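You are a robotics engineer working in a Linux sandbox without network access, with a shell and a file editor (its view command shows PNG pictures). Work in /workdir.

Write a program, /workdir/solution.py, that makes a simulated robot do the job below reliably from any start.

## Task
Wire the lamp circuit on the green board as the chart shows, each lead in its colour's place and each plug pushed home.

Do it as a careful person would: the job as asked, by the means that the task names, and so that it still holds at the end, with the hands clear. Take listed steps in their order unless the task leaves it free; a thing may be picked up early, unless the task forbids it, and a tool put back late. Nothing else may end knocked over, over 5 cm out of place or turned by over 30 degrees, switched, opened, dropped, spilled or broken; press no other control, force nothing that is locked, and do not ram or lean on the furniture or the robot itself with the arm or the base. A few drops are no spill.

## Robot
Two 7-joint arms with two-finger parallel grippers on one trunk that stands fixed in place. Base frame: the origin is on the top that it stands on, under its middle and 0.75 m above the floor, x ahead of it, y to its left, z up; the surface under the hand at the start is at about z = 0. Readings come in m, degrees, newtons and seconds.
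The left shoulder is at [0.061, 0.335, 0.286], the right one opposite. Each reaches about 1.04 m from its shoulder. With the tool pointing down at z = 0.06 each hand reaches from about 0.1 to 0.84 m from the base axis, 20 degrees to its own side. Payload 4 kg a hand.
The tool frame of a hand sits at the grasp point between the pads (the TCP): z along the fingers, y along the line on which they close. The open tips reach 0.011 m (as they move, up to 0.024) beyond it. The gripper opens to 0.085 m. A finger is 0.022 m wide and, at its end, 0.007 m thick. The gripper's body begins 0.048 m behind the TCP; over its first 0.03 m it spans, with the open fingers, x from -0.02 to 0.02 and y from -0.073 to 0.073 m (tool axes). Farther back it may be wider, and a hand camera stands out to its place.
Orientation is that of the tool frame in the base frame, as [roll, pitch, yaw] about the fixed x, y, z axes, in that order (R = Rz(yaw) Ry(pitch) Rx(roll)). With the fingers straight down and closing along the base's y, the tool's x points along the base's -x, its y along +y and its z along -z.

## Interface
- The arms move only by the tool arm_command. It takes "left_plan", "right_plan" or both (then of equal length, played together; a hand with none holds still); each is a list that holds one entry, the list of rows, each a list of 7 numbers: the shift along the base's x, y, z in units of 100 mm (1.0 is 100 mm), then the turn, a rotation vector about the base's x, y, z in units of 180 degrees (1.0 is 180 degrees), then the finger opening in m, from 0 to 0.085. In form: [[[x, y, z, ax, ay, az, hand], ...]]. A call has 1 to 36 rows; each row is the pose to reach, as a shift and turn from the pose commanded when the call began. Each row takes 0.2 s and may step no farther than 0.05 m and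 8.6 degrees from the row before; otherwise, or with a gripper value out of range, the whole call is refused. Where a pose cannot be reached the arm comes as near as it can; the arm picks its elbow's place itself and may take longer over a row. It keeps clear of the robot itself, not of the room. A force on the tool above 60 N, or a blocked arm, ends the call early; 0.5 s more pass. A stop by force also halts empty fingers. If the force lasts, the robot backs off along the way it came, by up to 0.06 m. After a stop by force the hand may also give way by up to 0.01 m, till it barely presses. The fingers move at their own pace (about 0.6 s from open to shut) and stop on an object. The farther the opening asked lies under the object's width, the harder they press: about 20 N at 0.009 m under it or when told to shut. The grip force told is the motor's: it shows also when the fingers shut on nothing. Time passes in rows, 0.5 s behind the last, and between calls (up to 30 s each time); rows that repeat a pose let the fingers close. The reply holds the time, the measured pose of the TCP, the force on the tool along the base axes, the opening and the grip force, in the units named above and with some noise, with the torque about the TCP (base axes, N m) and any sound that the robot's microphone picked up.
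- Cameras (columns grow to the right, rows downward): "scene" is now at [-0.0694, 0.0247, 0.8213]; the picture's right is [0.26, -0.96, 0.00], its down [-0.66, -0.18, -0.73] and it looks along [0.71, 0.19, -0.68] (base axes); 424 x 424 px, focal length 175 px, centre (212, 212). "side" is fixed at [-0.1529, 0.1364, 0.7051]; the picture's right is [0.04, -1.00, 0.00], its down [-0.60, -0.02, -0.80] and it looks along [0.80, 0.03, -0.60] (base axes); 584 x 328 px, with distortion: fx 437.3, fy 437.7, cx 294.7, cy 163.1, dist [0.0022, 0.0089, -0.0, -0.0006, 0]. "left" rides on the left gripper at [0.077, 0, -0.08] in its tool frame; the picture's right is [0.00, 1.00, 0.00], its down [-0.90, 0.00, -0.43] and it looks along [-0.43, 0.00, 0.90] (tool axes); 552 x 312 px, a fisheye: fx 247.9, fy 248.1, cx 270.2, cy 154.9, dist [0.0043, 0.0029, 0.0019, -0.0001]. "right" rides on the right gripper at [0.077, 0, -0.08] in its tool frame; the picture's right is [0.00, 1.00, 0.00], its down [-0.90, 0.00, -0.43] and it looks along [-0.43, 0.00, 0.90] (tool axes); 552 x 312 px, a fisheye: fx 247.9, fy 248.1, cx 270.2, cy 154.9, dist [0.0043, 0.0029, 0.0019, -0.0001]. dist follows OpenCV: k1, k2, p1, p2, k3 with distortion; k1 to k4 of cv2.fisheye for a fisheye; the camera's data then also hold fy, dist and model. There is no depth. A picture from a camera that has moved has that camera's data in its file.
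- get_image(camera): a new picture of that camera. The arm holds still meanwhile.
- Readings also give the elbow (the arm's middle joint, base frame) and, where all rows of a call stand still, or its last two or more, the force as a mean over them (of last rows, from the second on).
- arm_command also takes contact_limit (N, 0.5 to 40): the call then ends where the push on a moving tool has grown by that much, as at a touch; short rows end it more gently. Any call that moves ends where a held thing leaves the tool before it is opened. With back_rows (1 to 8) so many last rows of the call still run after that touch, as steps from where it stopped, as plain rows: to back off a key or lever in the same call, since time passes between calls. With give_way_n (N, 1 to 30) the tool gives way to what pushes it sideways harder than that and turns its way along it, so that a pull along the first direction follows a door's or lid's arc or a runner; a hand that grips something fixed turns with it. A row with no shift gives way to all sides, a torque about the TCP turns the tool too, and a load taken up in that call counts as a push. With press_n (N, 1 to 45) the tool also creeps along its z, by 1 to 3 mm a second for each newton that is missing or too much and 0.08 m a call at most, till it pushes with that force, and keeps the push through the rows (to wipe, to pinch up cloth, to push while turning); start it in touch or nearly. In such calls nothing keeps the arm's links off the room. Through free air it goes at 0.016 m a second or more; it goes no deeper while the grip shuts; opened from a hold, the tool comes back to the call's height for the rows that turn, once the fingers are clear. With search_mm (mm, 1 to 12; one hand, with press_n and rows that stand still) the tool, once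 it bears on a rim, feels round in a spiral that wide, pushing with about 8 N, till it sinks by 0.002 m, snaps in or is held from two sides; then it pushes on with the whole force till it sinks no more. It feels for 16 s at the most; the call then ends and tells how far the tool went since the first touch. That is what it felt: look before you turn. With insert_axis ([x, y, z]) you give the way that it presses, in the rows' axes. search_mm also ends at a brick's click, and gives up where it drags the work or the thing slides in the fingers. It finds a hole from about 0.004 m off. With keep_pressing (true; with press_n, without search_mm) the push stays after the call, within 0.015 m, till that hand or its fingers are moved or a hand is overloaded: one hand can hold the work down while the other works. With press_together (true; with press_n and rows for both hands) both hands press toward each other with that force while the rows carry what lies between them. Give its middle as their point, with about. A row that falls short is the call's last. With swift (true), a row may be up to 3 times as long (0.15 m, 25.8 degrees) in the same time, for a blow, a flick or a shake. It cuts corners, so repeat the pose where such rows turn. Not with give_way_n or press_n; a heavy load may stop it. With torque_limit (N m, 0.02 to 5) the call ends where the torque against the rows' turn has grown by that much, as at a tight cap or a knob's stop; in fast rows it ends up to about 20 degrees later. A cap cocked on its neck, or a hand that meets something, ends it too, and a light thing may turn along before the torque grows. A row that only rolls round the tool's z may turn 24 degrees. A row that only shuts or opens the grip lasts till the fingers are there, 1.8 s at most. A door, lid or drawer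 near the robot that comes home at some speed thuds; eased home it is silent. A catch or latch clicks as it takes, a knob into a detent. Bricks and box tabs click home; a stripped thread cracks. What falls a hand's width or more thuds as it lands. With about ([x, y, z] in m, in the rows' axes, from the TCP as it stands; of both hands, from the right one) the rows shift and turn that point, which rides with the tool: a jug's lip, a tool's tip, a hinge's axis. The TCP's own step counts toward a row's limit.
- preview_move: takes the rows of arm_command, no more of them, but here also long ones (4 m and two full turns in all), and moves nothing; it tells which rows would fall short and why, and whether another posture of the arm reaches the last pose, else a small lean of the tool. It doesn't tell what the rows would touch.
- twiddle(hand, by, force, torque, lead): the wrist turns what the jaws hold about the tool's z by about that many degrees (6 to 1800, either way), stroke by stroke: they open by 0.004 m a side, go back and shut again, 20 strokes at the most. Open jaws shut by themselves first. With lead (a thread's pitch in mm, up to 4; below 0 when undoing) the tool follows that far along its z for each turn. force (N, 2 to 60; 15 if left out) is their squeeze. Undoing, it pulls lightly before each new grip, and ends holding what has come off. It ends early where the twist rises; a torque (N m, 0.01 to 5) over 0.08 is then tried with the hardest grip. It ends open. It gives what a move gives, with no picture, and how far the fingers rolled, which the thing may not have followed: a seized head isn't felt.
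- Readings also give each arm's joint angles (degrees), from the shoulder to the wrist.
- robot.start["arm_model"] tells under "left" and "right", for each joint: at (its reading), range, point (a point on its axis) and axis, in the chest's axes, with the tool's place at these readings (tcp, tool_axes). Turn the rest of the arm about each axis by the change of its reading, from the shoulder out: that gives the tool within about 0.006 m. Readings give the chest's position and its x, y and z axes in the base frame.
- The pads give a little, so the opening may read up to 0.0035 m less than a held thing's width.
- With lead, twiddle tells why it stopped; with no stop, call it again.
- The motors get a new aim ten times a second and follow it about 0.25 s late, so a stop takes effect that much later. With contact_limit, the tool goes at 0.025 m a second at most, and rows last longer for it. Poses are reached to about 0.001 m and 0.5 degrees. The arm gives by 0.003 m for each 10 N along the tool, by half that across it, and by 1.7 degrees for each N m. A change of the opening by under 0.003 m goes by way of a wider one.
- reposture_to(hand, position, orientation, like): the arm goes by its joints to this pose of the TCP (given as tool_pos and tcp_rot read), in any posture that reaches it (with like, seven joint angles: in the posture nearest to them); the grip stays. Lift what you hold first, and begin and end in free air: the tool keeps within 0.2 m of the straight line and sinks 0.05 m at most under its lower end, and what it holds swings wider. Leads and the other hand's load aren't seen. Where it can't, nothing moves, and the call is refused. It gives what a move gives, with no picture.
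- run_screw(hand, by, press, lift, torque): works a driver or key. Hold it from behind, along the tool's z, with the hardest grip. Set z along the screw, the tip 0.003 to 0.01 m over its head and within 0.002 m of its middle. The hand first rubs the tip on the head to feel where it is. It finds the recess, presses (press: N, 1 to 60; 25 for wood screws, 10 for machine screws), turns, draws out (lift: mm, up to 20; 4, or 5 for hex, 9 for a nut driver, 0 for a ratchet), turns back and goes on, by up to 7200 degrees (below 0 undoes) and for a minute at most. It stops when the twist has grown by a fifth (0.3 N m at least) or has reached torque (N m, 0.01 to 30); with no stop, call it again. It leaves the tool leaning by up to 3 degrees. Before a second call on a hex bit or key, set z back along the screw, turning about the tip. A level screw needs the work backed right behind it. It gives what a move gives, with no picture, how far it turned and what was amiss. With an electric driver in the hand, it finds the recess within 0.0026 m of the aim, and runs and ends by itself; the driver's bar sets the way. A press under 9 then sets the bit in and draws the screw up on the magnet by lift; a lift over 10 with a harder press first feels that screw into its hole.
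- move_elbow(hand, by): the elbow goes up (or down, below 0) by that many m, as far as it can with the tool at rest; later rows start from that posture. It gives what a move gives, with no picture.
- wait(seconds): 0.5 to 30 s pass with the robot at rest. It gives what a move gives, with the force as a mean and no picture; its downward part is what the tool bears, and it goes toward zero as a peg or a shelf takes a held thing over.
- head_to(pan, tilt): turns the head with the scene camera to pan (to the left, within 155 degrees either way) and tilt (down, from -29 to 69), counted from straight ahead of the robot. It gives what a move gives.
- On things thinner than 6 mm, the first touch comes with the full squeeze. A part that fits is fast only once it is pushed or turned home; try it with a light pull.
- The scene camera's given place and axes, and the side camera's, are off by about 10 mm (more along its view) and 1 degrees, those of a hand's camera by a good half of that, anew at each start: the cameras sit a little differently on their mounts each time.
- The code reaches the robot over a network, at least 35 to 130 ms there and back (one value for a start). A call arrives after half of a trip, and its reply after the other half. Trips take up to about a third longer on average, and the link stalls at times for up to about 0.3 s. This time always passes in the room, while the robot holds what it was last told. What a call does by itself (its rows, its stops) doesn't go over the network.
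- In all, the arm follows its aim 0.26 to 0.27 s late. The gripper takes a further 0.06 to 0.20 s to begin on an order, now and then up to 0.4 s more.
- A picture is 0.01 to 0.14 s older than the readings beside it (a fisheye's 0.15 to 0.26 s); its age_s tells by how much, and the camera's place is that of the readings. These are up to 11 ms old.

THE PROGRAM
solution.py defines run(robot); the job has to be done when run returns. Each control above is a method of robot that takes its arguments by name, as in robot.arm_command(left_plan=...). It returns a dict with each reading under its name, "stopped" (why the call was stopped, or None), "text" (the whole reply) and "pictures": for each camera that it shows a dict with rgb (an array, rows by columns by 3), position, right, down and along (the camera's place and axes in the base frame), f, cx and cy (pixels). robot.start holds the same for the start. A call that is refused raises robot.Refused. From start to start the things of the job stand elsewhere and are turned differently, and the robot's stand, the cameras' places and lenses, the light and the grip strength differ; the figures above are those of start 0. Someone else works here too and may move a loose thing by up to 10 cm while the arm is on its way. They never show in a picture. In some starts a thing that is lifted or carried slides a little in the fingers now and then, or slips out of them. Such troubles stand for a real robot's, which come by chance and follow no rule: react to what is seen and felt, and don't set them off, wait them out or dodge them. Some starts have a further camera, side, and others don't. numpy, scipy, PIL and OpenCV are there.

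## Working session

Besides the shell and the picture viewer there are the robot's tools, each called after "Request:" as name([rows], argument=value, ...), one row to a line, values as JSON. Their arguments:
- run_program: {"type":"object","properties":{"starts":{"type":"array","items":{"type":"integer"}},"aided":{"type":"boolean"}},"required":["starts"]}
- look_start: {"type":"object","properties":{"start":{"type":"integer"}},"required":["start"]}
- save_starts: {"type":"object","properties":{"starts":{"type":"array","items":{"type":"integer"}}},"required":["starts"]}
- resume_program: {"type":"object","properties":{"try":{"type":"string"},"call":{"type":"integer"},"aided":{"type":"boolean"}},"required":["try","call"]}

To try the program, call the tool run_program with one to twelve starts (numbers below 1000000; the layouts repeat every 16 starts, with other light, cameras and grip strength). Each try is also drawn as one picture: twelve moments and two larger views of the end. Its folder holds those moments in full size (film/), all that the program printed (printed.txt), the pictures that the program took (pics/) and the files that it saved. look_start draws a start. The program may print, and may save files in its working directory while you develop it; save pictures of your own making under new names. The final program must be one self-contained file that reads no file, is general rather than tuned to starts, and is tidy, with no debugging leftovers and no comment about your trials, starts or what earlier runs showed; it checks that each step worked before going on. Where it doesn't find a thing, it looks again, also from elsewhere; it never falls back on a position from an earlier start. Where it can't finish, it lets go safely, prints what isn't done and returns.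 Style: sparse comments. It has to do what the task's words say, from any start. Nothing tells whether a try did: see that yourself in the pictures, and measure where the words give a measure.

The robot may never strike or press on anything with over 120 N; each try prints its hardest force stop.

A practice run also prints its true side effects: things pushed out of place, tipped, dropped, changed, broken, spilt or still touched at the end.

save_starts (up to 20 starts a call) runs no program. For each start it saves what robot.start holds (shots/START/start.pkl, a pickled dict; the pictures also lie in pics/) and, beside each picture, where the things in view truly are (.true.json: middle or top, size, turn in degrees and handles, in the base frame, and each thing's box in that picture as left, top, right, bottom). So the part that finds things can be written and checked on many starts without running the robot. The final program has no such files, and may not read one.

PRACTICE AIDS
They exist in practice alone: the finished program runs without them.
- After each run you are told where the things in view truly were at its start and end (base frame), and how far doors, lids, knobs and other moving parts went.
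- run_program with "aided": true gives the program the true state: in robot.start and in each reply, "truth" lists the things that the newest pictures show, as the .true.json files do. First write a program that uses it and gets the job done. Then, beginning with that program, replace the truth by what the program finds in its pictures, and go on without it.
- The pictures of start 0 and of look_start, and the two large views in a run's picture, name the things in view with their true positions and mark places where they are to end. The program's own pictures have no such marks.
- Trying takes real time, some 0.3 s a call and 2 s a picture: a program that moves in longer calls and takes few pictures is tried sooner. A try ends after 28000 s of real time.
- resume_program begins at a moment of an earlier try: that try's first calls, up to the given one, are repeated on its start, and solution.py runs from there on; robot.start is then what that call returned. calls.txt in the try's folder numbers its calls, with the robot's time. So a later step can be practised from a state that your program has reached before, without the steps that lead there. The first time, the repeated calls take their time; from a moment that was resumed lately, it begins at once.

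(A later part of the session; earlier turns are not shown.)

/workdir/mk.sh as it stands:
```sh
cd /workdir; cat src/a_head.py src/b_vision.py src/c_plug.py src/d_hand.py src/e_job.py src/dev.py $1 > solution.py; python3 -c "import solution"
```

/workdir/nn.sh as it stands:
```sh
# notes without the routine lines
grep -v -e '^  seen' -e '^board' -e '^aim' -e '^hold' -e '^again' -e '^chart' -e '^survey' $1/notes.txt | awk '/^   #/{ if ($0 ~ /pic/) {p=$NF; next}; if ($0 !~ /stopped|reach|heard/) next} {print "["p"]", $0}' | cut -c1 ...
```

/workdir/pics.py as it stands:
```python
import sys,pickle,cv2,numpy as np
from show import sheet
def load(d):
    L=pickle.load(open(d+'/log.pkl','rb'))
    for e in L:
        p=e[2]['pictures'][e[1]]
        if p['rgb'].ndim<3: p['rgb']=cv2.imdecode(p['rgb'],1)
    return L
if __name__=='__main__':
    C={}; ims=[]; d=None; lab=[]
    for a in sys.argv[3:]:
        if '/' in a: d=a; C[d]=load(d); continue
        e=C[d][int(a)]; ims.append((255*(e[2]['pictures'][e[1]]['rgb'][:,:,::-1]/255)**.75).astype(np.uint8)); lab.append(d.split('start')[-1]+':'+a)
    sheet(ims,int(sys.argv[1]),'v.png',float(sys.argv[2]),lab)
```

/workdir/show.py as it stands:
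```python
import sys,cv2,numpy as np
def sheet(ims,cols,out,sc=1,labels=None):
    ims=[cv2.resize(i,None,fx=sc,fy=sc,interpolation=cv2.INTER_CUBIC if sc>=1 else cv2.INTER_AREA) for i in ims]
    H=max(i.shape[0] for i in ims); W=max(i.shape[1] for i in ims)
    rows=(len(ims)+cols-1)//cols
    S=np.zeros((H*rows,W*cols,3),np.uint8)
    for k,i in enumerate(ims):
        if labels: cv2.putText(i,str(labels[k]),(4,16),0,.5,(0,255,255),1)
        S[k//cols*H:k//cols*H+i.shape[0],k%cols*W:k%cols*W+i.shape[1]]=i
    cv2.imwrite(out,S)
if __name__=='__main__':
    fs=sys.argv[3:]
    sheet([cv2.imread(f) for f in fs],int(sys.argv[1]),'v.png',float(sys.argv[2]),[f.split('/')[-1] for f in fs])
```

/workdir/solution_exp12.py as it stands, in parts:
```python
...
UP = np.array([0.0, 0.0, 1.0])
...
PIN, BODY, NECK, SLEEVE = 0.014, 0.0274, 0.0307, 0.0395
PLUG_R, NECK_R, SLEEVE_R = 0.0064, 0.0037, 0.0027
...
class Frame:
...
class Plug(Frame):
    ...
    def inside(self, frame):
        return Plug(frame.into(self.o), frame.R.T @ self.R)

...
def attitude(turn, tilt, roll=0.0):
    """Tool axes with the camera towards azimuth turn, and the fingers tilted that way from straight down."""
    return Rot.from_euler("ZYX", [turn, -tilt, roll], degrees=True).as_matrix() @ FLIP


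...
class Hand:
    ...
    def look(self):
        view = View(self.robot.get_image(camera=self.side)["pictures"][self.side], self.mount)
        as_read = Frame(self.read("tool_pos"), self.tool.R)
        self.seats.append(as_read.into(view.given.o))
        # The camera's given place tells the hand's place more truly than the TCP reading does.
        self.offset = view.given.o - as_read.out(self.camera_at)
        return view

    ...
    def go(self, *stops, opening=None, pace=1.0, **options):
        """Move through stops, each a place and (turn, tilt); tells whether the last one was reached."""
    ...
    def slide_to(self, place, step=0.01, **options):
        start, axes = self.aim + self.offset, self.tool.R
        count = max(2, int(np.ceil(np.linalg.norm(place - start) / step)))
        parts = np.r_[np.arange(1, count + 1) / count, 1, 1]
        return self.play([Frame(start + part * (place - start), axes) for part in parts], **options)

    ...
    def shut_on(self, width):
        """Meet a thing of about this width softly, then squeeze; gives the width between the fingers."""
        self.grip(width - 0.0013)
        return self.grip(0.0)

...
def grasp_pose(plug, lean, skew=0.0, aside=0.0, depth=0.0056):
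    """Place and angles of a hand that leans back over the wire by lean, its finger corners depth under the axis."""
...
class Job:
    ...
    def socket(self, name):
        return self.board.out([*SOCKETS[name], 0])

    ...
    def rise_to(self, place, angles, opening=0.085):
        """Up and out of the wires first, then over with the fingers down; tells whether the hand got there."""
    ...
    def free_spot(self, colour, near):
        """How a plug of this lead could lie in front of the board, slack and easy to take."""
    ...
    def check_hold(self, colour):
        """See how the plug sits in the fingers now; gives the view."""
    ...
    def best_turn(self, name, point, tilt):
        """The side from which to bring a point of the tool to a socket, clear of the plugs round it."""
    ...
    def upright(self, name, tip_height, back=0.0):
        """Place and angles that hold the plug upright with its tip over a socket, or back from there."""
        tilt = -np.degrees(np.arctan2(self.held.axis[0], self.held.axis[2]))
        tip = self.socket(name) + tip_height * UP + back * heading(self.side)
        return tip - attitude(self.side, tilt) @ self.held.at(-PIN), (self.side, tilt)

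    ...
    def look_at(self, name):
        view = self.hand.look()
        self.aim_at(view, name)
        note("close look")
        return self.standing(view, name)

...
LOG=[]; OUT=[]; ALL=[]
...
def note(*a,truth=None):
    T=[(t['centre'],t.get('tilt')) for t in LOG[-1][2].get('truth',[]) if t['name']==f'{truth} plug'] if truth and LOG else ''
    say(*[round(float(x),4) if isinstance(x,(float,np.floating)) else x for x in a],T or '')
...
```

View /workdir/runs/047_start254/film.png

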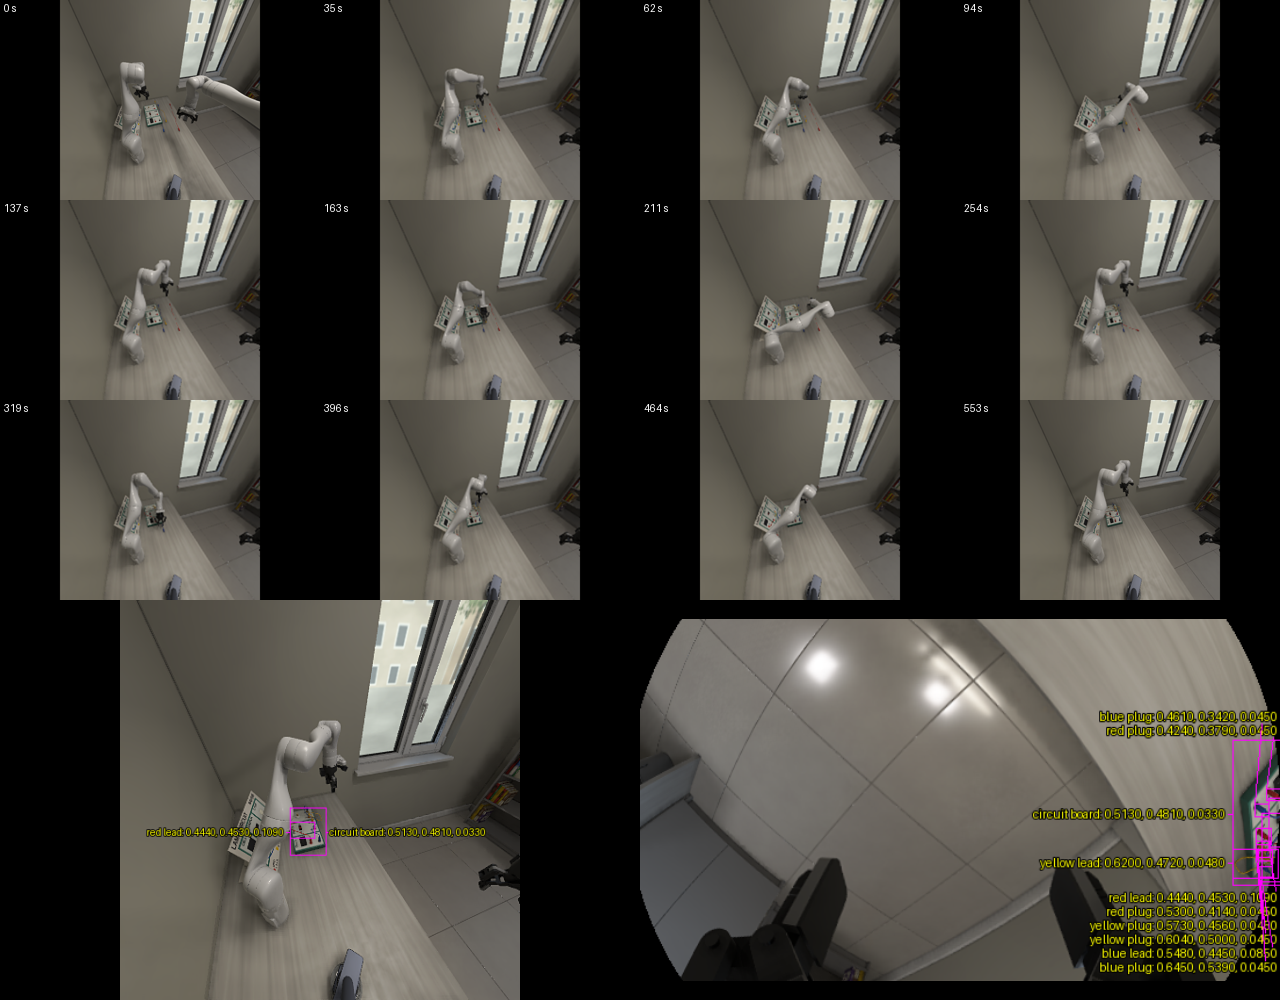

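```bash
cd /workdir && cat > nb.sh <<'E'
# only the events
sh nn.sh $1 ${2:-200} | grep -v -e elbow -e '] across' -e 'close look' -e '] front' -e '] spot'
E
sh nb.sh runs/043_start240 210 | grep -v -e '] poke' -e '] pressed' | sed -n 1,140p
```

```text
[6] == take yellow [-0.291 -0.247 -0.026] to B 
[8] measured 1.0 0.96 [0.3959 0.0165 0.007 ] -0.0624 [([0.396, 0.015, 0.006], 90), ([0.67, 0.339, 0.006], 90)]
[8] grasp (0.0, array([0.4082, 0.0311, 0.0249]), (-129.87813402974766, 50.0), 0.03) False 
[12] == drop B [ 0.0126 -0.0019  0.0256] 
[12] !! Trying again: the yellow plug slipped out.
[13] == take yellow [-0.053 -0.091  0.006] to B 
[15] measured 1.0 0.99 [0.4616 0.2896 0.0394] 1.3502 [([0.462, 0.288, 0.038], 90), ([0.734, 0.385, 0.008], 84)]
[15] grasp (0.0, array([0.4536, 0.3065, 0.0584]), (-64.7154331355926, 48.6498024495958), 0.03) False 
[15]    #49 128.9 move l  [0.4273, 0.3138, 0.1042] [-65  38   0] F [-0.4, 0.1, -0.2] w 0.0303 0.1 q [-42  33 -17 128 -57  35 144] e 0.6416  {'left hand out of reach, approached as far as the arm can': 'row 1'}
[20]    #66 158.0 arm_ l {'contact_limit': 15} [0.4979, 0.3444, 0.0648] [-95 -41   0] F [-1.4, -0.6, 1.0] w 0.013 25.4 q [ 45  50  33 104  21  44  58] e 0.5511 stopped in row 17 (left hand): the force on the to
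[21] stands B 0.84 0.98 [0.3 0.  1.3] [([0.499, 0.363, 0.045], 1), ([0.743, 0.383, 0.006], 90)]
[22] == take yellow [ 0.219 -0.209 -0.026] to C 
[24] measured 1.0 1.0 [0.7426 0.3835 0.0068] -0.1874 [([0.499, 0.363, 0.045], 1), ([0.743, 0.383, 0.006], 90)]
[24] grasp (0.0, array([0.7273, 0.395 , 0.0249]), (-37.074873520148, 50.0), 0.03) False 
[29]    #94 210.9 arm_ l {'contact_limit': 15} [0.5413, 0.3903, 0.0649] [-60 -40   0] F [-0.1, 0.2, 1.3] w 0.0125 25.2 q [30 63 39 74 -1 74 58] e 0.4738 stopped in row 17 (left hand): the force on the tool chan
[30] stands C 0.78 0.98 [0.1 0.  1. ] [([0.499, 0.363, 0.045], 1), ([0.532, 0.406, 0.045], 1)]
[31] == take red [ 0.319 -0.22  -0.026] to A 
[33] measured 1.0 1.0 [0.8211 0.4391 0.0077] -1.1061 [([0.545, 0.118, 0.006], 90), ([0.822, 0.439, 0.006], 90)]
[33] grasp (0.0, array([0.8086, 0.4247, 0.0249]), (49.185380278897156, 50.0), 0.03) False 
[37] == drop A [0.0038 0.0008 0.025 ] 
[37] !! Trying again: the red plug slipped out.
[38] == take red [ 0.01  -0.065  0.006] to A 
[39] !! Trying again: the red plug is not where it seemed to be.
[40] == take red [-0.189 -0.295 -0.026] to A 
[42] measured 1.0 0.88 [0.4997 0.047  0.0071] 0.0921 [([0.5, 0.046, 0.006], 90), ([0.492, 0.35, 0.039], 90)]
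[42] grasp (0.0, array([0.4914, 0.0642, 0.0249]), (-64.27203958534668, 50.0), 0.03) False 
[47]    #155 331.8 arm_ l {'contact_limit': 15} [0.4533, 0.3047, 0.0645] [-95 -41   0] F [-0.1, 0.2, 0.3] w 0.0129 24.7 q [ 33  45   4 108  43  55  30] e 0.5806 stopped in row 17 (left hand): the force on the t
[48] stands A 0.63 0.87 [ 0.  -0.   1.3] [([0.455, 0.322, 0.045], 0), ([0.475, 0.363, 0.039], 90)]
[49] == take red [ 0.006 -0.043  0.006] to + 
[51] measured 0.92 0.9 [0.4755 0.3637 0.0391] 1.2714 [([0.455, 0.322, 0.045], 0), ([0.475, 0.363, 0.039], 90)]
[51] grasp (np.float64(-0.04950905018721402), array([0.4881, 0.3775, 0.061 ]), (-132.32321150050757, 48.72861539125257), 0.023) True 
[51] !! Trying again: the hand fell short of its pose.
[51]    #171 365.1 arm_ l  [0.5543, 0.2653, 0.3128] [-47   2   0] F [-0.01, 0.17, -0.02] w 0.085 0.0 q [ 3 25 -6 73  1 80 39] e 0.6645  {'heard': 'pop'}
[52] == take blue [-0.207 -0.166 -0.026] to - 
[54] measured 1.0 0.85 [0.4019 0.1308 0.0062] 0.7576 [([0.402, 0.13, 0.006], 90), ([0.68, 0.45, 0.006], 90)]
[54] grasp (0.0, array([0.4145, 0.1452, 0.0249]), (-131.07843391779915, 50.0), 0.03) False 
[59]    #193 401.8 arm_ l {'contact_limit': 3.5} [0.3829, 0.2335, 0.0744] [-95 -40   0] F [0.2, -0.2, 0.9] w 0.0126 24.6 q [ 44  43   0 111  35  59  24] e 0.5933 stopped in row 9 (left hand): the force on the t
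[59]    #194 405.6 arm_ l {'contact_limit': 15} [0.3827, 0.2328, 0.0631] [-95 -40   0] F [0.5, 0.0, -0.2] w 0.0126 25.0 q [ 44  45   1 111  36  58  23] e 0.5857 stopped in row 17 (left hand): the force on the t
[60] stands - 0.85 0.76 [0.4 0.  0.3] [([0.384, 0.252, 0.045], 0), ([0.671, 0.429, 0.006], 90)]
[61] == take blue [ 0.199 -0.128 -0.026] to D 
[63] measured 1.0 0.87 [0.6711 0.429  0.0059] 1.0853 [([0.384, 0.252, 0.045], 0), ([0.671, 0.429, 0.006], 90)]
[63] grasp (0.0, array([0.6587, 0.4144, 0.0249]), (49.56899285678227, 50.0), 0.03) False 
[68]    #223 456.6 arm_ l {'contact_limit': 3.5} [0.5785, 0.4263, 0.0743] [-75 -40   0] F [-1.36, -1.5, 3.35] w 0.013 25.1 q [13 55  7 77 33 68 49] e 0.5259 stopped in row 9 (left hand): the force on the tool c
[68]    #224 460.8 arm_ l {'contact_limit': 15} [0.5792, 0.4258, 0.0641] [-75 -41   0] F [-3.02, -0.77, 14.1] w 0.013 25.3 q [14 57  8 77 33 68 48] e 0.5145  {'heard': 'snap'}
[69] stands D 0.84 0.76 [-0.1 -0.   0.2] [([0.384, 0.252, 0.045], 0), ([0.574, 0.446, 0.045], 1)]
[70] == take red [ 0.006 -0.031  0.006] to + 
[72] measured 0.94 0.91 [0.4681 0.3714 0.0394] 0.289 [([0.455, 0.323, 0.045], 0), ([0.468, 0.371, 0.039], 90)]
[72] grasp (np.float64(1.3690807202353146), array([0.4849, 0.3802, 0.061 ]), (-140.27509215283482, 49.71104861055229), 0.026) True 
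[73] !! Trying again: the fingers shut to 0 mm, not on the plug alone.
[74] == take red [ 0.006 -0.031  0.006] to + 
[76] measured 0.96 0.9 [0.468  0.3714 0.0395] 1.4774 [([0.455, 0.323, 0.045], 0), ([0.468, 0.371, 0.039], 90)]
[76] grasp (np.float64(1.6063447310104466), array([0.4845, 0.3798, 0.0615]), (-140.66473950685904, 48.522574714933654), 0.026) True 
[77] !! Trying again: the fingers shut to 0 mm, not on the plug alone.
[78] == take red [ 0.006 -0.031  0.006] to + 
[80] measured 0.94 0.86 [0.4678 0.3717 0.0391] 1.7942 [([0.455, 0.323, 0.045], 0), ([0.468, 0.371, 0.039], 90)]
[80] grasp (np.float64(1.6043891165953565), array([0.4842, 0.38  , 0.0612]), (-140.54626087948353, 48.2058263628533), 0.026) True 
[81] !! Trying again: the fingers shut to 0 mm, not on the plug alone.
[82] == take red [ 0.006 -0.031  0.006] to + 
[84] measured 0.92 0.83 [0.468  0.3713 0.0395] 0.6651 [([0.455, 0.323, 0.045], 0), ([0.468, 0.371, 0.039], 90)]
[84] grasp (np.float64(1.5313289774079433), array([0.4847, 0.3801, 0.0612]), (-139.8726376049166, 49.33487436491218), 0.026) True 
[85] !! Trying again: the fingers shut to 0 mm, not on the plug alone.
[86] == take red [-0.022  0.151 -0.026] to + 
[87] !! Trying again: the red plug is not where it seemed to be.
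[88] stands B 0.77 0.98 [ 0.3 -0.1 -0.3] [([0.5, 0.363, 0.046], 1), ([0.337, 0.227, 0.007], 89)]
[88] stands D -0.0 0.09 [ 0.  -0.   2.3] [([0.384, 0.252, 0.045], 0), ([0.574, 0.445, 0.045], 0)]
[88] stands - 0.74 0.78 [-0.1  0.1  0.1] [([0.384, 0.252, 0.045], 0), ([0.574, 0.445, 0.045], 0)]
[88] stands A 0.53 0.82 [-0.2  0.   1.4] [([0.455, 0.323, 0.045], 0), ([0.468, 0.371, 0.039], 90)]
[88] stands C 0.0 0.0 [ 0.  0. 14.] [([0.5, 0.363, 0.046], 1), ([0.337, 0.227, 0.007], 89)]
[89] stands A 0.55 0.79 [-0.1 -0.1  1.7] [([0.455, 0.323, 0.045], 0), ([0.468, 0.371, 0.039], 90)]
[89] stands C 0.0 0.15 [-0.1 -0.1  6.4] [([0.5, 0.363, 0.046], 1), ([0.337, 0.227, 0.007], 89)]
[89] stands D 0.84 0.85 [-0.2 -0.   0.4] [([0.384, 0.252, 0.045], 0), ([0.574, 0.445, 0.045], 0)]
[90] stands A 0.53 0.92 [-0.1 -0.   1.5] [([0.455, 0.323, 0.045], 0), ([0.468, 0.371, 0.039], 90)]
[90] stands C 0.0 0.0 [ 0.  0. 14.] [([0.5, 0.363, 0.046], 1), ([0.337, 0.227, 0.007], 89)]
[91] stands A 0.44 0.82 [ 0. -0.  2.] [([0.455, 0.323, 0.045], 0), ([0.468, 0.371, 0.039], 90)]
[91] stands C 0.0 0.09 [-0.   0.  12.7] [([0.5, 0.363, 0.046], 1), ([0.337, 0.227, 0.007], 89)]
[92] stands A 0.57 0.95 [-0.1 -0.   1.2] [([0.455, 0.323, 0.045], 0), ([0.468, 0.371, 0.039], 90)]
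[92] stands C 0.0 0.09 [-0.  -0.  13.4] [([0.5, 0.363, 0.046], 1), ([0.337, 0.227, 0.007], 89)]
[93] stands C 0.0 0.33 [ 0.1  0.2 12.4] [([0.5, 0.363, 0.046], 1), ([0.337, 0.227, 0.007], 89)]
[93] == push C 
[94] stands C 0.0 0.17 [ 0.1  0.  -2.4] [([0.5, 0.363, 0.046], 1), ([0.337, 0.227, 0.007], 89)]
[94] neck width 0.0 
[94] !! Trying again: no plug went home in socket C.
[95] == take yellow [-0.189 -0.054 -0.026] to C 
[97] measured 0.92 0.82 [0.3362 0.2283 0.0063] 1.238 [([0.5, 0.363, 0.046], 1), ([0.337, 0.227, 0.007], 89)]
[97] !! Trying again: the yellow plug cannot be gripped where it lies.
[98] == take yellow [-0.188 -0.053 -0.026] to C 
[100] measured 0.9 0.77 [0.3363 0.2284 0.0069] 0.8901 [([0.5, 0.363, 0.046], 1), ([0.337, 0.227, 0.007], 89)]
[100] !! Trying again: the yellow plug cannot be gripped where it lies.
[101] == take yellow [-0.189 -0.052 -0.026] to C 
[103] measured 0.91 0.78 [0.3363 0.2288 0.0056] 1.7383 [([0.5, 0.363, 0.046], 1), ([0.337, 0.227, 0.007], 89)]
[103] !! Trying again: the yellow plug cannot be gripped where it lies.
[104] == take yellow [-0.189 -0.052 -0.026] to C 
[106] measured 0.9 0.75 [0.3367 0.2282 0.0067] 1.6801 [([0.5, 0.363, 0.046], 1), ([0.337, 0.227, 0.007], 89)]
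[106] !! Trying again: the yellow plug cannot be gripped where it lies.
[107] == take yellow [-0.189 -0.052 -0.026] to C 
[109] measured 0.91 0.77 [0.3365 0.2282 0.0068] 1.7697 [([0.5, 0.363, 0.046], 1), ([0.337, 0.227, 0.007], 89)]
[109] !! Trying again: the yellow plug cannot be gripped where it lies.
[110] == take yellow [-0.189 -0.052 -0.026] to C 
[112] measured 0.91 0.75 [0.3368 0.2284 0.0071] 1.036 [([0.5, 0.363, 0.046], 1), ([0.337, 0.227, 0.007], 89)]
[112] !! Trying again: the yellow plug cannot be gripped where it lies.
[113] stands - 0.73 0.76 [-0.2  0.   0. ] [([0.384, 0.252, 0.045], 0), ([0.574, 0.445, 0.045], 0)]
[113] stands A 0.54 0.84 [-0.1  0.   1.4] [([0.455, 0.323, 0.045], 0), ([0.468, 0.371, 0.039], 90)]
[113] stands B 0.73 0.89 [ 0.4 -0.1 -0.1] [([0.5, 0.363, 0.046], 1), ([0.337, 0.227, 0.007], 89)]
[113] stands D 0.0 0.11 [-0.  0. 14.] [([0.384, 0.252, 0.045], 0), ([0.574, 0.445, 0.045], 0)]
[114] stands A 0.55 0.76 [-0.1 -0.1  1.3] [([0.455, 0.323, 0.045], 0), ([0.468, 0.371, 0.039], 90)]
[114] stands D 0.84 0.91 [-0.1 -0.   0.3] [([0.384, 0.252, 0.045], 0), ([0.574, 0.445, 0.045], 0)]
[115] stands A 0.53 0.92 [-0.  -0.   1.5] [([0.455, 0.323, 0.045], 0), ([0.468, 0.371, 0.039], 90)]
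[116] stands A 0.42 0.82 [0.  0.  2.4] [([0.455, 0.323, 0.045], 0), ([0.468, 0.371, 0.039], 90)]
[117] stands A 0.56 0.95 [-0.  -0.   1.5] [([0.455, 0.323, 0.045], 0), ([0.468, 0.371, 0.039], 90)]
[117] !! Not done: no plug is home in +, C.
```

```bash
cd /workdir && grep -n -A14 "^measured 0.92 0.9 \[0.4755" runs/043_start240/notes.txt | cut -c1-220; grep -A14 "^measured 0.94 0.91 \[0.4681" runs/043_start240/notes.txt | cut -c1-220; python3 pics.py 2 1 runs/043_start240 51 52 72 73 96 97
```

```text
378:measured 0.92 0.9 [0.4755 0.3637 0.0391] 1.2714 [([0.455, 0.322, 0.045], 0), ([0.475, 0.363, 0.039], 90)]
379-grasp (np.float64(-0.04950905018721402), array([0.4881, 0.3775, 0.061 ]), (-132.32321150050757, 48.72861539125257), 0.023) True 
380-   #166 352.8 arm_ l  [0.4809, 0.408, 0.1105] [-131   38    0] F [0.06, -0.39, 0.08] w 0.0228 0.0 q [-34  56 -24  72  -1  87 145] e 0.5202  
381-elbow 0.1241 0.1288 
382-   #167 354.6 arm_ l  [0.4875, 0.3785, 0.1106] [-132   49    0] F [-0.03, 0.99, 0.23] w 0.0225 0.1 q [-32  63 -26  64  -4  97 144] e 0.4751  
383-elbow 0.1236 0.1286 
384-   #168 356.4 arm_ l  [0.4866, 0.3768, 0.0848] [-134   49    1] F [-3.84, -0.4, 13.1] w 0.0225 0.0 q [-32  66 -26  64  -3  95 146] e 0.4578  
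385-!! Trying again: the hand fell short of its pose.
386-   #169 358.3 arm_ l  [0.5065, 0.3997, 0.1119] [-133   49    0] F [-0.01, 0.37, 0.25] w 0.0227 0.0 q [-32  66 -26  55  -3 103 145] e 0.4549  
387-   #170 360.9 arm_ l  [0.5064, 0.3981, 0.1759] [-133   16    0] F [0.53, -1.94, -12.97] w 0.0219 0.0 q [-28  38 -24  83   5  74 139] e 0.6189  
388-elbow 0.1287 0.129 
389-   #171 365.1 arm_ l  [0.5543, 0.2653, 0.3128] [-47   2   0] F [-0.01, 0.17, -0.02] w 0.085 0.0 q [ 3 25 -6 73  1 80 39] e 0.6645  {'heard': 'pop'}
390-elbow 0.129 0.129 
391-   #172 pic left 52
392-board [0.4404 0.3915 0.032 ] 42.5902 0.9105 
measured 0.94 0.91 [0.4681 0.3714 0.0394] 0.289 [([0.455, 0.323, 0.045], 0), ([0.468, 0.371, 0.039], 90)]
grasp (np.float64(1.3690807202353146), array([0.4849, 0.3802, 0.061 ]), (-140.27509215283482, 49.71104861055229), 0.026) True 
   #236 483.1 arm_ l  [0.4947, 0.3798, 0.1166] [-145   32    0] F [0.1, -0.07, -0.02] w 0.0256 0.1 q [-27  54 -27  72   7  86 148] e 0.536  
elbow 0.1272 0.129 
   #237 485.1 arm_ l  [0.4853, 0.3803, 0.1107] [-140   50    0] F [-0.06, -0.07, -0.08] w 0.0256 0.0 q [-30  66 -27  59   0 102 148] e 0.4597  
elbow 0.1247 0.129 
   #238 486.8 arm_ l  [0.4837, 0.3789, 0.0815] [-141   50    0] F [-1.66, 0.69, 6.5] w 0.0254 0.0 q [-29  68 -27  60   1 100 148] e 0.4449  
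elbow 0.1244 0.129 
   #239 pic left 73
again [-0.6677  0.599   0.0043] 1.0 
   #240 488.9 arm_ l  [0.4851, 0.3785, 0.076] [-143   49    2] F [-8.33, 0.15, 33.41] w 0.0254 0.0 q [-30  69 -27  60   2  99 150] e 0.4435  
   #241 490.3 arm_ l  [0.4826, 0.3783, 0.0771] [-140   50    0] F [-3.83, 0.17, 4.14] w 0.0254 0.0 q [-29  68 -27  60   2  99 148] e 0.4416  
   #242 491.9 arm_ l  [0.4835, 0.3771, 0.0772] [-141   50    0] F [-2.42, -0.77, 4.65] w 0.0109 0.1 q [-29  69 -27  60   2 100 148] e 0.4413  
   #243 493.6 arm_ l  [0.484, 0.3783, 0.0763] [-140   50   -1] F [-0.35, -0.29, 0.67] w 0.0003 23.1 q [-29  69 -27  59   2 100 148] e 0.4401  
!! Trying again: the fingers shut to 0 mm, not on the plug alone.
```

View /workdir/v.png

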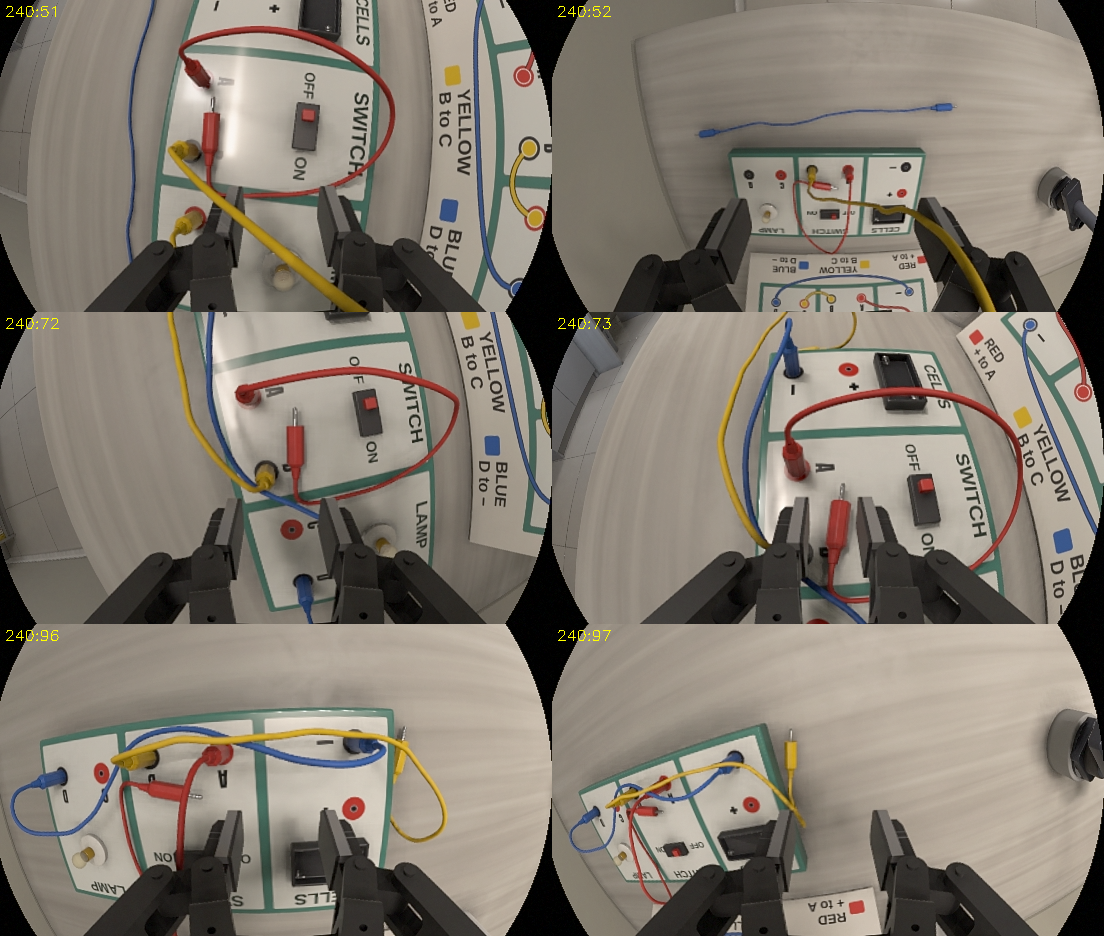

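```bash
cd /workdir && for s in 248 247; do echo "#### $s"; sh nb.sh runs/043_start$s 190 | grep -v -e '] poke' -e '] pressed' -e '] stands' -e "contact_limit': 3.5" -e "contact_limit': 15" -e 'move l' | sed -n '12,75p'; done | cut -c1-175
```

```text
#### 248
[23] grasp (0.0, array([0.7775, 0.4475, 0.0249]), (-13.430654333842, 50.0), 0.03) False 
[30] == take red [ 0.194 -0.281 -0.026] to A 
[32] measured 1.0 0.96 [0.8742 0.4397 0.0065] -0.4685 [([0.581, 0.134, 0.006], 90), ([0.875, 0.44, 0.006], 90)]
[32] grasp (0.0, array([0.861 , 0.4259, 0.0249]), (46.35095085709315, 50.0), 0.03) False 
[39] == take red [-0.277 -0.242 -0.026] to + 
[41] measured 1.0 0.92 [0.5529 0.0998 0.0069] -0.7197 [([0.553, 0.099, 0.006], 90), ([0.56, 0.4, 0.045], 0)]
[41] grasp (0.0, array([0.5521, 0.1189, 0.0249]), (-87.67869502854317, 50.0), 0.03) False 
[45] == drop + [-0.0067 -0.0006  0.0091] 
[45] !! Trying again: the red plug slipped out.
[46] == take red [-0.224  0.016 -0.026] to + 
[48] measured 0.98 1.0 [0.3893 0.3015 0.0133] 26.1278 [([0.39, 0.301, 0.013], 64), ([0.56, 0.4, 0.045], 0)]
[48] grasp (0.0, array([0.3909, 0.3103, 0.0374]), (-99.93645343611007, 23.872190891143475), 0.03) False 
[52] == drop + [-0.0019  0.0056  0.0071] 
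[52] !! Trying again: the red plug slipped out.
[53] == take red [-0.134 -0.022  0.006] to + 
[55] measured 0.92 0.84 [0.47   0.3454 0.041 ] 14.9713 [([0.471, 0.345, 0.041], 76), ([0.56, 0.4, 0.045], 0)]
[55] grasp (0.0, array([0.4601, 0.3549, 0.0639]), (-43.614841607448, 35.02872300383393), 0.03) False 
[56] !! Trying again: the red plug has moved.
[57] == take blue [ 0.262 -0.087 -0.026] to D 
[59] measured 1.0 0.92 [0.7578 0.5904 0.0064] 1.3863 [([0.544, 0.228, 0.006], 90), ([0.758, 0.591, 0.006], 90)]
[59] grasp (0.5, array([0.7479, 0.5766, 0.0258]), (54.41436812343528, 45.0), 0.03) False 
[61] freed 0.0561 [-0.32 -0.04 -0.65] 
[67] == take blue [-0.165 -0.18  -0.026] to - 
[69] measured 1.0 0.88 [0.5436 0.2119 0.0062] 0.3156 [([0.544, 0.212, 0.006], 90), ([0.647, 0.521, 0.045], 0)]
[69] grasp (0.0, array([0.5474, 0.2307, 0.0249]), (-101.43816696337218, 50.0), 0.03) False 
[76] == take red [-0.127 -0.024  0.006] to + 
[78] measured 0.31 0.24 [0.4033 0.4854 0.0043] 4.4762 [([0.427, 0.363, 0.04], 86), ([0.509, 0.434, 0.045], 0)]
[80] measured 0.92 0.83 [0.4256 0.3638 0.039 ] 4.2107 [([0.427, 0.363, 0.04], 86), ([0.509, 0.434, 0.045], 0)]
[80] shift [0.4319 0.3577 0.0584] -44.0747 0 0.024 0 0 
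[80] !! Trying again: the red plug lay awkwardly.
[81] == take red [-0.293 -0.205 -0.026] to + 
[83] measured 1.0 0.98 [0.5069 0.1395 0.007 ] -1.1754 [([0.507, 0.139, 0.006], 90), ([0.509, 0.434, 0.045], 0)]
[83] grasp (0.0, array([0.5076, 0.1586, 0.0249]), (-92.0322144537409, 50.0), 0.03) False 
[95] !! All six plugs are home.
#### 247
[30] == take red [ 0.009 -0.085 -0.026] to A 
[31]    #104 236.7 arm_ l  [0.5299, 0.3918, 0.0861] [-55  28   2] F [12.66, 10.08, 5.79] w 0.0428 7.7 q [-28  36  -4 111 -47  35 119] e 0.622  {'heard': 'pop'}
[31] !! Trying again: the hand fell short of its pose.
[32] == take red [ 0.017 -0.113 -0.026] to A 
[33] !! Trying again: the hand fell short of its pose.
[34] == take blue [ 0.238 -0.089 -0.026] to D 
[36] measured 1.0 0.95 [0.7182 0.4347 0.0071] -0.1354 [([0.408, 0.147, 0.006], 90), ([0.718, 0.436, 0.006], 90)]
[36] grasp (0.0, array([0.7042, 0.4217, 0.0249]), (42.71254125442181, 50.0), 0.03) False 
[38] freed 0.0305 [-0.31 -0.35 -0.3 ] 
[44] == take blue [-0.168 -0.175 -0.026] to - 
[46] measured 0.94 0.79 [0.4158 0.1615 0.0069] 0.9812 [([0.415, 0.162, 0.006], 90), ([0.612, 0.42, 0.045], 1)]
[46] grasp (-0.3, array([0.4306, 0.1737, 0.0279]), (-140.59323703189312, 50.0), 0.023) True 
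[53] == take red [-0.015 -0.04   0.006] to A 
[55] measured 0.91 0.93 [0.4768 0.3534 0.0399] -0.7992 [([0.454, 0.168, 0.006], 90), ([0.477, 0.354, 0.038], 90)]
[55] grasp (-0.3, array([0.4691, 0.3712, 0.0611]), (-66.57479750028796, 50.79921114915556), 0.023) True 
[59] == drop A [-0.0001  0.0035  0.0105] 
[59] !! Trying again: the red plug slipped out.
[60] == take red [-0.128 -0.19  -0.026] to A 
[62] measured 1.0 0.99 [0.4531 0.1667 0.007 ] 0.2434 [([0.454, 0.168, 0.006], 90), ([0.47, 0.311, 0.05], 49)]
[62] shift [0.4529 0.1668 0.0258] -25.9593 0 0.024 0 0 
[62] !! Trying again: the red plug lay awkwardly.
[63] == take red [-0.183 -0.207 -0.026] to A 
[65] measured 1.0 0.85 [0.4163 0.1252 0.0092] 7.5145 [([0.417, 0.126, 0.008], 83), ([0.47, 0.31, 0.05], 50)]
[65] grasp (2.0, array([0.4113, 0.1408, 0.029 ]), (-80.01501863480506, 42.48549832797685), 0.03) False 
[67] freed 0.0824 [-0.02 -0.4  -0.02] 
[76]    #263 559.4 arm_ l {'contact_limit': 2.5} [0.4672, 0.3072, 0.0717] [-95 -40   0] F [1.3, 1.3, 4.3] w 0.0128 26.0 q [ 74  87  94 108 -54  67 124] e 0.2978 stopped in row
[76] pin is in True 
[76] == push A 
[77] neck width 0.0063 
[77]    #272 574.3 arm_ l {'contact_limit': 20} [0.4693, 0.3157, 0.0888] [-95 -43   0] F [-1.6, -0.7, 1.1] w 0.0063 25.8 q [ 74  87  95 108 -51  67 123] e 0.3003 stopped in ro
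[77] corner 0.0312 
[79] == take red [-0.064 -0.076  0.006] to + 
[81] measured 1.0 0.99 [0.4541 0.2964 0.0418] 7.2063 [([0.47, 0.326, 0.045], 1), ([0.454, 0.297, 0.04], 82)]
[81] grasp (-0.3, array([0.4577, 0.3122, 0.0656]), (-102.68333276396666, 42.7937130084633), 0.023) True 
[82] !! Trying again: the fingers shut to 2 mm, not on the plug alone.
[83] == take red [-0.06  -0.081  0.006] to + 
[85] measured 0.71 0.52 [0.4594 0.286  0.0398] 6.8366 [([0.47, 0.327, 0.046], 1), ([0.459, 0.296, 0.039], 85)]
[87] measured 0.77 0.72 [0.4593 0.2922 0.0417] 1.8879 [([0.47, 0.327, 0.046], 1), ([0.459, 0.296, 0.039], 85)]
[87] grasp (-0.3, array([0.4584, 0.3106, 0.0638]), (-87.16742871467771, 48.11207935183444), 0.023) True 
[88] !! Trying again: the fingers shut to 0 mm, not on the plug alone.
[89] == take red [-0.056 -0.083  0.006] to + 
[91] measured 0.93 0.76 [0.4632 0.2954 0.0402] 6.7235 [([0.47, 0.327, 0.045], 1), ([0.463, 0.296, 0.039], 85)]
[91] grasp (-0.3, array([0.4604, 0.3116, 0.0638]), (-80.36553047651645, 43.27649072464672), 0.023) True 
[92]    #330 676.2 arm_ l  [0.4647, 0.3085, 0.0742] [-81  43   1] F [1.49, -1.11, 8.23] w 0.0248 0.9 q [-40  46 -19 113 -42  44 142] e 0.5816 stopped in row 4 (left hand): the
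[92] !! Trying again: the fingers shut to 0 mm, not on the plug alone.
[98] == push C 
[99] neck width 0.0003 
[99] !! Trying again: no plug went home in socket C.
[99] == push B 
[100] neck width 0.0061 
[100]    #371 749.3 arm_ l {'contact_limit': 20} [0.521, 0.3469, 0.0902] [-95 -42   0] F [-0.1, -1.5, 0.3] w 0.0068 25.6 q [28 46  7 99 43 58 42] e 0.5798 stopped in row 13 (l
[100] corner 0.0329 
[102] == take yellow [ 0.04  -0.     0.006] to C 
[104] measured 0.87 0.91 [0.5033 0.4149 0.0401] -1.247 [([0.522, 0.357, 0.045], 1), ([0.503, 0.416, 0.038], 90)]
[106] measured 0.85 0.93 [0.5029 0.4151 0.0407] -0.6274 [([0.522, 0.357, 0.045], 1), ([0.503, 0.416, 0.038], 90)]
[106] grasp (-0.3, array([0.4861, 0.4246, 0.062 ]), (-29.609005691385818, 50.62738828799224), 0.023) True 
[106]    #387 776.1 arm_ l  [0.4833, 0.436, 0.1215] [-31  46   1] F [-0.4, 0.2, -0.1] w 0.0229 0.0 q [-82  49 -56 130 -74   5 147] e 0.5677 stopped in row 4 (left hand): the a
[106] !! Trying again: stopped in row 4 (left hand): the arm was blocked (upper arm on something outside); the commanded pose is now the measured one.
[107] == take yellow [0.04  0.001 0.006] to C 
[109] measured 0.86 0.9 [0.5033 0.4151 0.0402] -1.3022 [([0.522, 0.357, 0.045], 1), ([0.503, 0.416, 0.038], 90)]
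[111] measured 0.86 0.95 [0.5031 0.4152 0.0397] 1.0734 [([0.522, 0.357, 0.045], 1), ([0.503, 0.416, 0.038], 90)]
[111] grasp (-0.3, array([0.4868, 0.4244, 0.0616]), (-29.487576882018857, 48.92658035071121), 0.023) True 
[112] !! Trying again: the fingers shut to 3 mm, not on the plug alone.
[113] == take yellow [ 0.036 -0.001  0.006] to C 
```

```bash
cd /workdir && grep -n '^board' runs/043_start248/notes.txt | awk '{print $1,$2,$3,$5,$6}' | awk 'NR>1 && ($2!=p){print} {p=$2}' | tail -22 | tr '\n' ';'; echo; grep -n -A42 '^== take blue \[-0.165' runs/043_start248/notes.txt | grep -v -e elbow | cut -c1-190 | tail -26; grep -n -A12 '^grasp (0.0, array(\[0.4601' runs/043_start248/notes.txt | cut -c1-190; python3 pics.py 3 0.7 runs/043_start248 55 56 57 67 74 75 76 77 80
```

```text
327:board [0.5344 0.4645 ] 51.6845;350:board [0.5346 0.4642 ] 51.5734;384:board [0.5343 0.4648 ] 51.6663;390:board [0.5342 0.4643 ] 51.657;406:board [0.5346 0.4643 ] 51.5839;439:board [0.5192 0.4533 ] 48.4246;477:board [0.519 0.4541 ] 48.4287;492:board [0.5191 0.4543 ] 48.3798;507:board [0.5193 0.4544 ] 48.3721;516:board [0.5189 0.4536 ] 48.372;552:board [0.5191 0.4534 ] 48.4007;558:board [0.5193 0.4535 ] 48.3876;579:board [0.5192 0.4533 ] 48.3517;588:board [0.5188 0.453 ] 48.5282;628:board [0.4741 0.4934 ] 60.2241;659:board [0.4738 0.4938 ] 60.2349;688:board [0.4742 0.4942 ] 60.1948;700:board [0.474 0.4939 ] 60.2537;709:board [0.4746 0.4932 ] 60.1173;721:board [0.4736 0.4938 ] 60.2106;731:board [0.4739 0.4936 ] 60.2238;738:board [0.4741 0.494 ] 60.2681;
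531-   #241 530.5 arm_ l  [0.5288, 0.2557, 0.0769] [-103   39    0] F [0.3, -0.37, 0.11] w 0.0302 0.1 q [-26  53 -23  89 -21  58 126] e 0.5419  {'stops so far': '1, the hardest at 407 N'}
533-   #242 531.6 move l  [0.5289, 0.2558, 0.0771] [-103   39    0] F [-0.2, -1.0, -0.1] w 0.0302 0.1 q [-22  51 -16  89 -26  60 131] e 0.5511  {'left hand out of reach, approached as far as
534-   #243 533.5 arm_ l  [0.5483, 0.23, 0.0745] [-101   50    0] F [-0.18, -0.16, -0.27] w 0.0302 0.1 q [-25  59 -20  84 -31  65 132] e 0.5061  {'stops so far': '1, the hardest at 407 N'}
536-   #244 534.8 move l  [0.5484, 0.23, 0.0746] [-101   50    0] F [0.1, -0.3, -0.2] w 0.0302 0.0 q [-24  59 -18  84 -33  66 134] e 0.5092  {'left hand out of reach, approached as far as th
537-   #245 536.7 arm_ l  [0.5479, 0.2301, 0.0432] [-101   50   -1] F [0.34, 0.13, 0.0] w 0.0302 0.0 q [-24  62 -18  82 -32  64 135] e 0.4846  {'stops so far': '1, the hardest at 407 N'}
539-   #246 537.8 move l  [0.5481, 0.2305, 0.0432] [-101   50    0] F [-0.5, 0.7, 0.9] w 0.0302 0.1 q [-20  61 -12  83 -38  66 139] e 0.489  {'left hand out of reach, approached as far as th
540-   #247 pic left 70
541-again [-0.2104 -0.1933 -0.0147] 1.0 
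542-   #248 540.0 arm_ l  [0.5487, 0.2304, 0.0247] [-101   50    0] F [0.03, -0.01, -0.25] w 0.0302 0.0 q [-21  63 -12  82 -37  65 140] e 0.4747  {'stops so far': '1, the hardest at 407 N'}
543-   #249 542.4 arm_ l  [0.5486, 0.2304, 0.0245] [-101   50    0] F [0.11, -0.18, 0.04] w 0.0132 6.9 q [-21  63 -12  82 -37  65 140] e 0.4747  {'stops so far': '1, the hardest at 407 N'}
544-   #250 544.0 arm_ l  [0.5486, 0.2304, 0.0244] [-101   50    0] F [-0.18, 0.17, 0.11] w 0.0132 38.0 q [-21  63 -12  82 -37  65 140] e 0.4747  {'stops so far': '1, the hardest at 407 N'}
545-   #251 545.9 arm_ l  [0.5506, 0.2403, 0.055] [-101   50    0] F [-0.14, 0.0, -0.29] w 0.0132 37.7 q [-22  60 -12  82 -36  68 138] e 0.4962  {'stops so far': '1, the hardest at 407 N'}
546-   #252 pic left 71
547-hold 0.83 1.0 [-0.02  0.04  0.19] [0.5458 0.2204 0.0369] 0.093 [([0.547, 0.221, 0.037], 90), ([0.647, 0.521, 0.045], 0)]
548-   #253 553.0 arm_ l {'contact_limit': 3.5} [0.47, 0.2322, 0.1441] [-95 -40   0] F [0.06, 0.23, 0.1] w 0.0132 37.9 q [56 43 30 96 18 64 55] e 0.5927  {'stops so far': '1, the hardest at 
550-   #254 pic left 72
551-hold 0.9 0.61 [-0.02 -0.08 -1.11] [0.471  0.2512 0.1247] 89.8322 [([0.472, 0.25, 0.124], 1), ([0.647, 0.521, 0.045], 0)]
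552-board [0.5191 0.4534 0.032 ] 48.4007 0.679 
553-aim -0.29 0.22 
554-   #255 555.3 arm_ l  [0.4733, 0.2563, 0.0991] [-95 -40   0] F [0.14, 0.03, -0.35] w 0.0132 38.6 q [ 53  47  30 100  18  56  54] e 0.5732  {'stops so far': '1, the hardest at 407 N'}
556-   #256 pic left 73
557-hold 0.89 0.46 [-0.01 -0.   -0.19] [0.474  0.2753 0.0801] 89.8762 [([0.475, 0.274, 0.08], 0), ([0.647, 0.521, 0.045], 0)]
558-board [0.5193 0.4535 0.032 ] 48.3876 0.5772 
559-aim -0.13 0.04 
560-   #257 557.5 arm_ l  [0.4759, 0.292, 0.0859] [-95 -40   0] F [0.54, -0.03, -0.28] w 0.0132 37.8 q [ 50  47  30 104  20  50  54] e 0.5693  {'stops so far': '1, the hardest at 407 N'}
562-   #258 pic left 74
422:grasp (0.0, array([0.4601, 0.3549, 0.0639]), (-43.614841607448, 35.02872300383393), 0.03) False 
423-   #194 440.1 arm_ l  [0.4501, 0.3745, 0.1128] [-39  31   0] F [4.94, 3.18, -0.91] w 0.0309 2.9 q [-50  29 -28 131 -58  18 121] e 0.6571  {'stops so far': '1, the hardest at 407 N'}
424-elbow 0.1238 0.1282 
425-   #195 441.7 arm_ l  [0.4625, 0.3579, 0.1136] [-43  35   0] F [4.67, 4.21, -0.56] w 0.0309 3.0 q [-52  32 -31 130 -60  20 127] e 0.6436  {'stops so far': '1, the hardest at 407 N'}
426-elbow 0.1215 0.1277 
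427-   #196 443.6 arm_ l  [0.4625, 0.3564, 0.0818] [-44  35   0] F [3.56, 3.37, 0.18] w 0.0309 2.6 q [-57  40 -39 131 -67  10 138] e 0.6079  {'stops so far': '1, the hardest at 407 N'}
428-elbow 0.1121 0.1255 
429-   #197 445.5 move l  [0.4617, 0.3571, 0.082] [-44  35   0] F [4.0, 3.1, 0.6] w 0.0309 2.7 q [-37  34 -10 131 -83  28 152] e 0.6361  {'left hand out of reach, approached as far as the ar
430-   #198 pic left 56
431-again [-2.0328 -0.7159  0.2669] 0.3913 
432-!! Trying again: the red plug has moved.
433-   #199 447.8 arm_ l  [0.4478, 0.3758, 0.1155] [-44  35   0] F [7.63, 4.92, -1.57] w 0.0314 4.0 q [-38  27  -6 131 -70  33 141] e 0.6593  {'stops so far': '1, the hardest at 407 N'}
434-   #200 450.1 arm_ l  [0.451, 0.3771, 0.1785] [-44  15   0] F [8.09, 4.98, -6.06] w 0.0314 3.9 q [ -2  16  19 117 -28  44  84] e 0.6909  {'stops so far': '1, the hardest at 407 N'}
```

View /workdir/v.png

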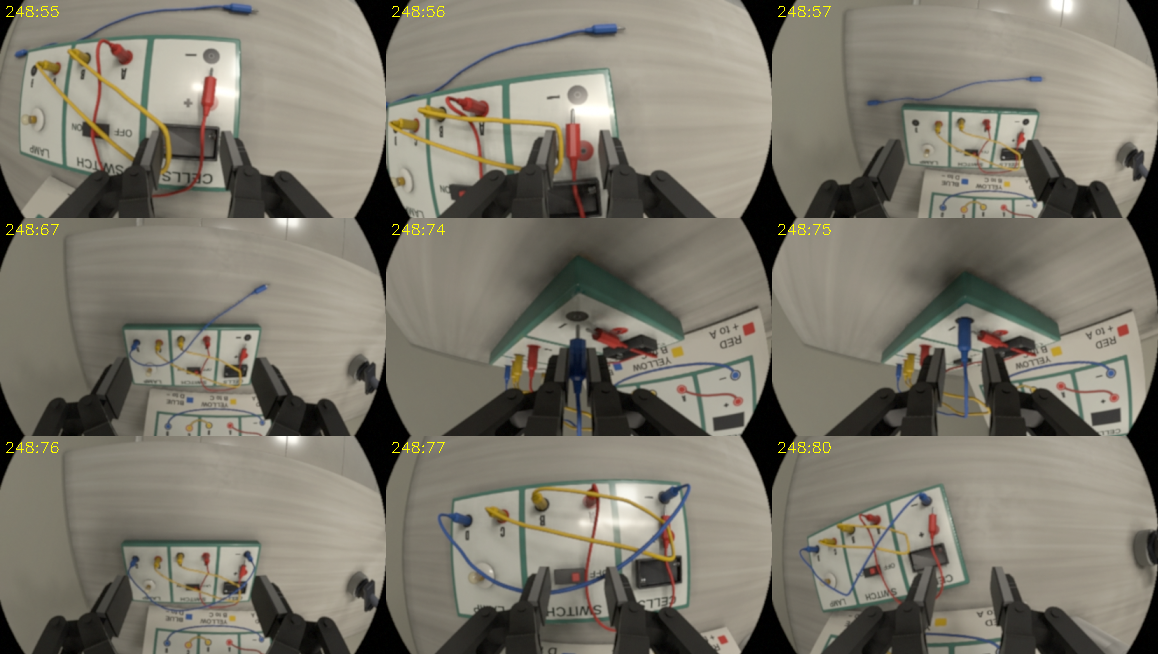

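```bash
cd /workdir && cp -r src src_v6 && python3 mkres.py runs/043_start240 49 "trial(job)" && cat >> src/expr.py <<'E'

class Done(BaseException): pass
def trial(job):
    h=job.hand; name='A'; colour='red'
    job.filled.discard(name)
    spot = job.free_spot(colour, job.socket(name))
    place, angles = job.lay_pose = grasp_pose(spot, 50)
    job.held = spot.inside(Frame(place, attitude(*angles)))
    job.side = job.best_turn(name, job.held.o, -40)
    p,a=job.upright(name,0.1,0.09)
    job.rise_to(p,(a[0],-10),0.026)
    h.go(job.upright(name,0.01,0.08))
    place, angles = job.upright(name, -PIN)
    h.go((place - 0.04 * attitude(*angles)[:, 2], angles), opening=0.026)
    job.look_at(name)
    place, angles = job.upright(name, -PIN)
    h.go((place, angles), pace=0.4)
    h.shut_on(2*PLUG_R)
    for k in range(12):
        h.slide_to(h.aim+h.offset+0.002*UP,step=0.001)
        v=h.look(); note('truth',[(t['name'],t['centre'],t.get('tilt')) for t in LOG[-1][2]['truth'] if t['name'] in('circuit board','red plug')])
    job.check_hold(colour)
    raise Done
_run0=_run
def _run(robot):
    try: _run0(robot)
    except Done: pass
E
sh mk.sh src/expr.py; python3 show.py 4 0.72 $(for i in $(seq 100 115); do ls shots/$i/pics/000_scene.png; done)
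```

```text
call 161
```

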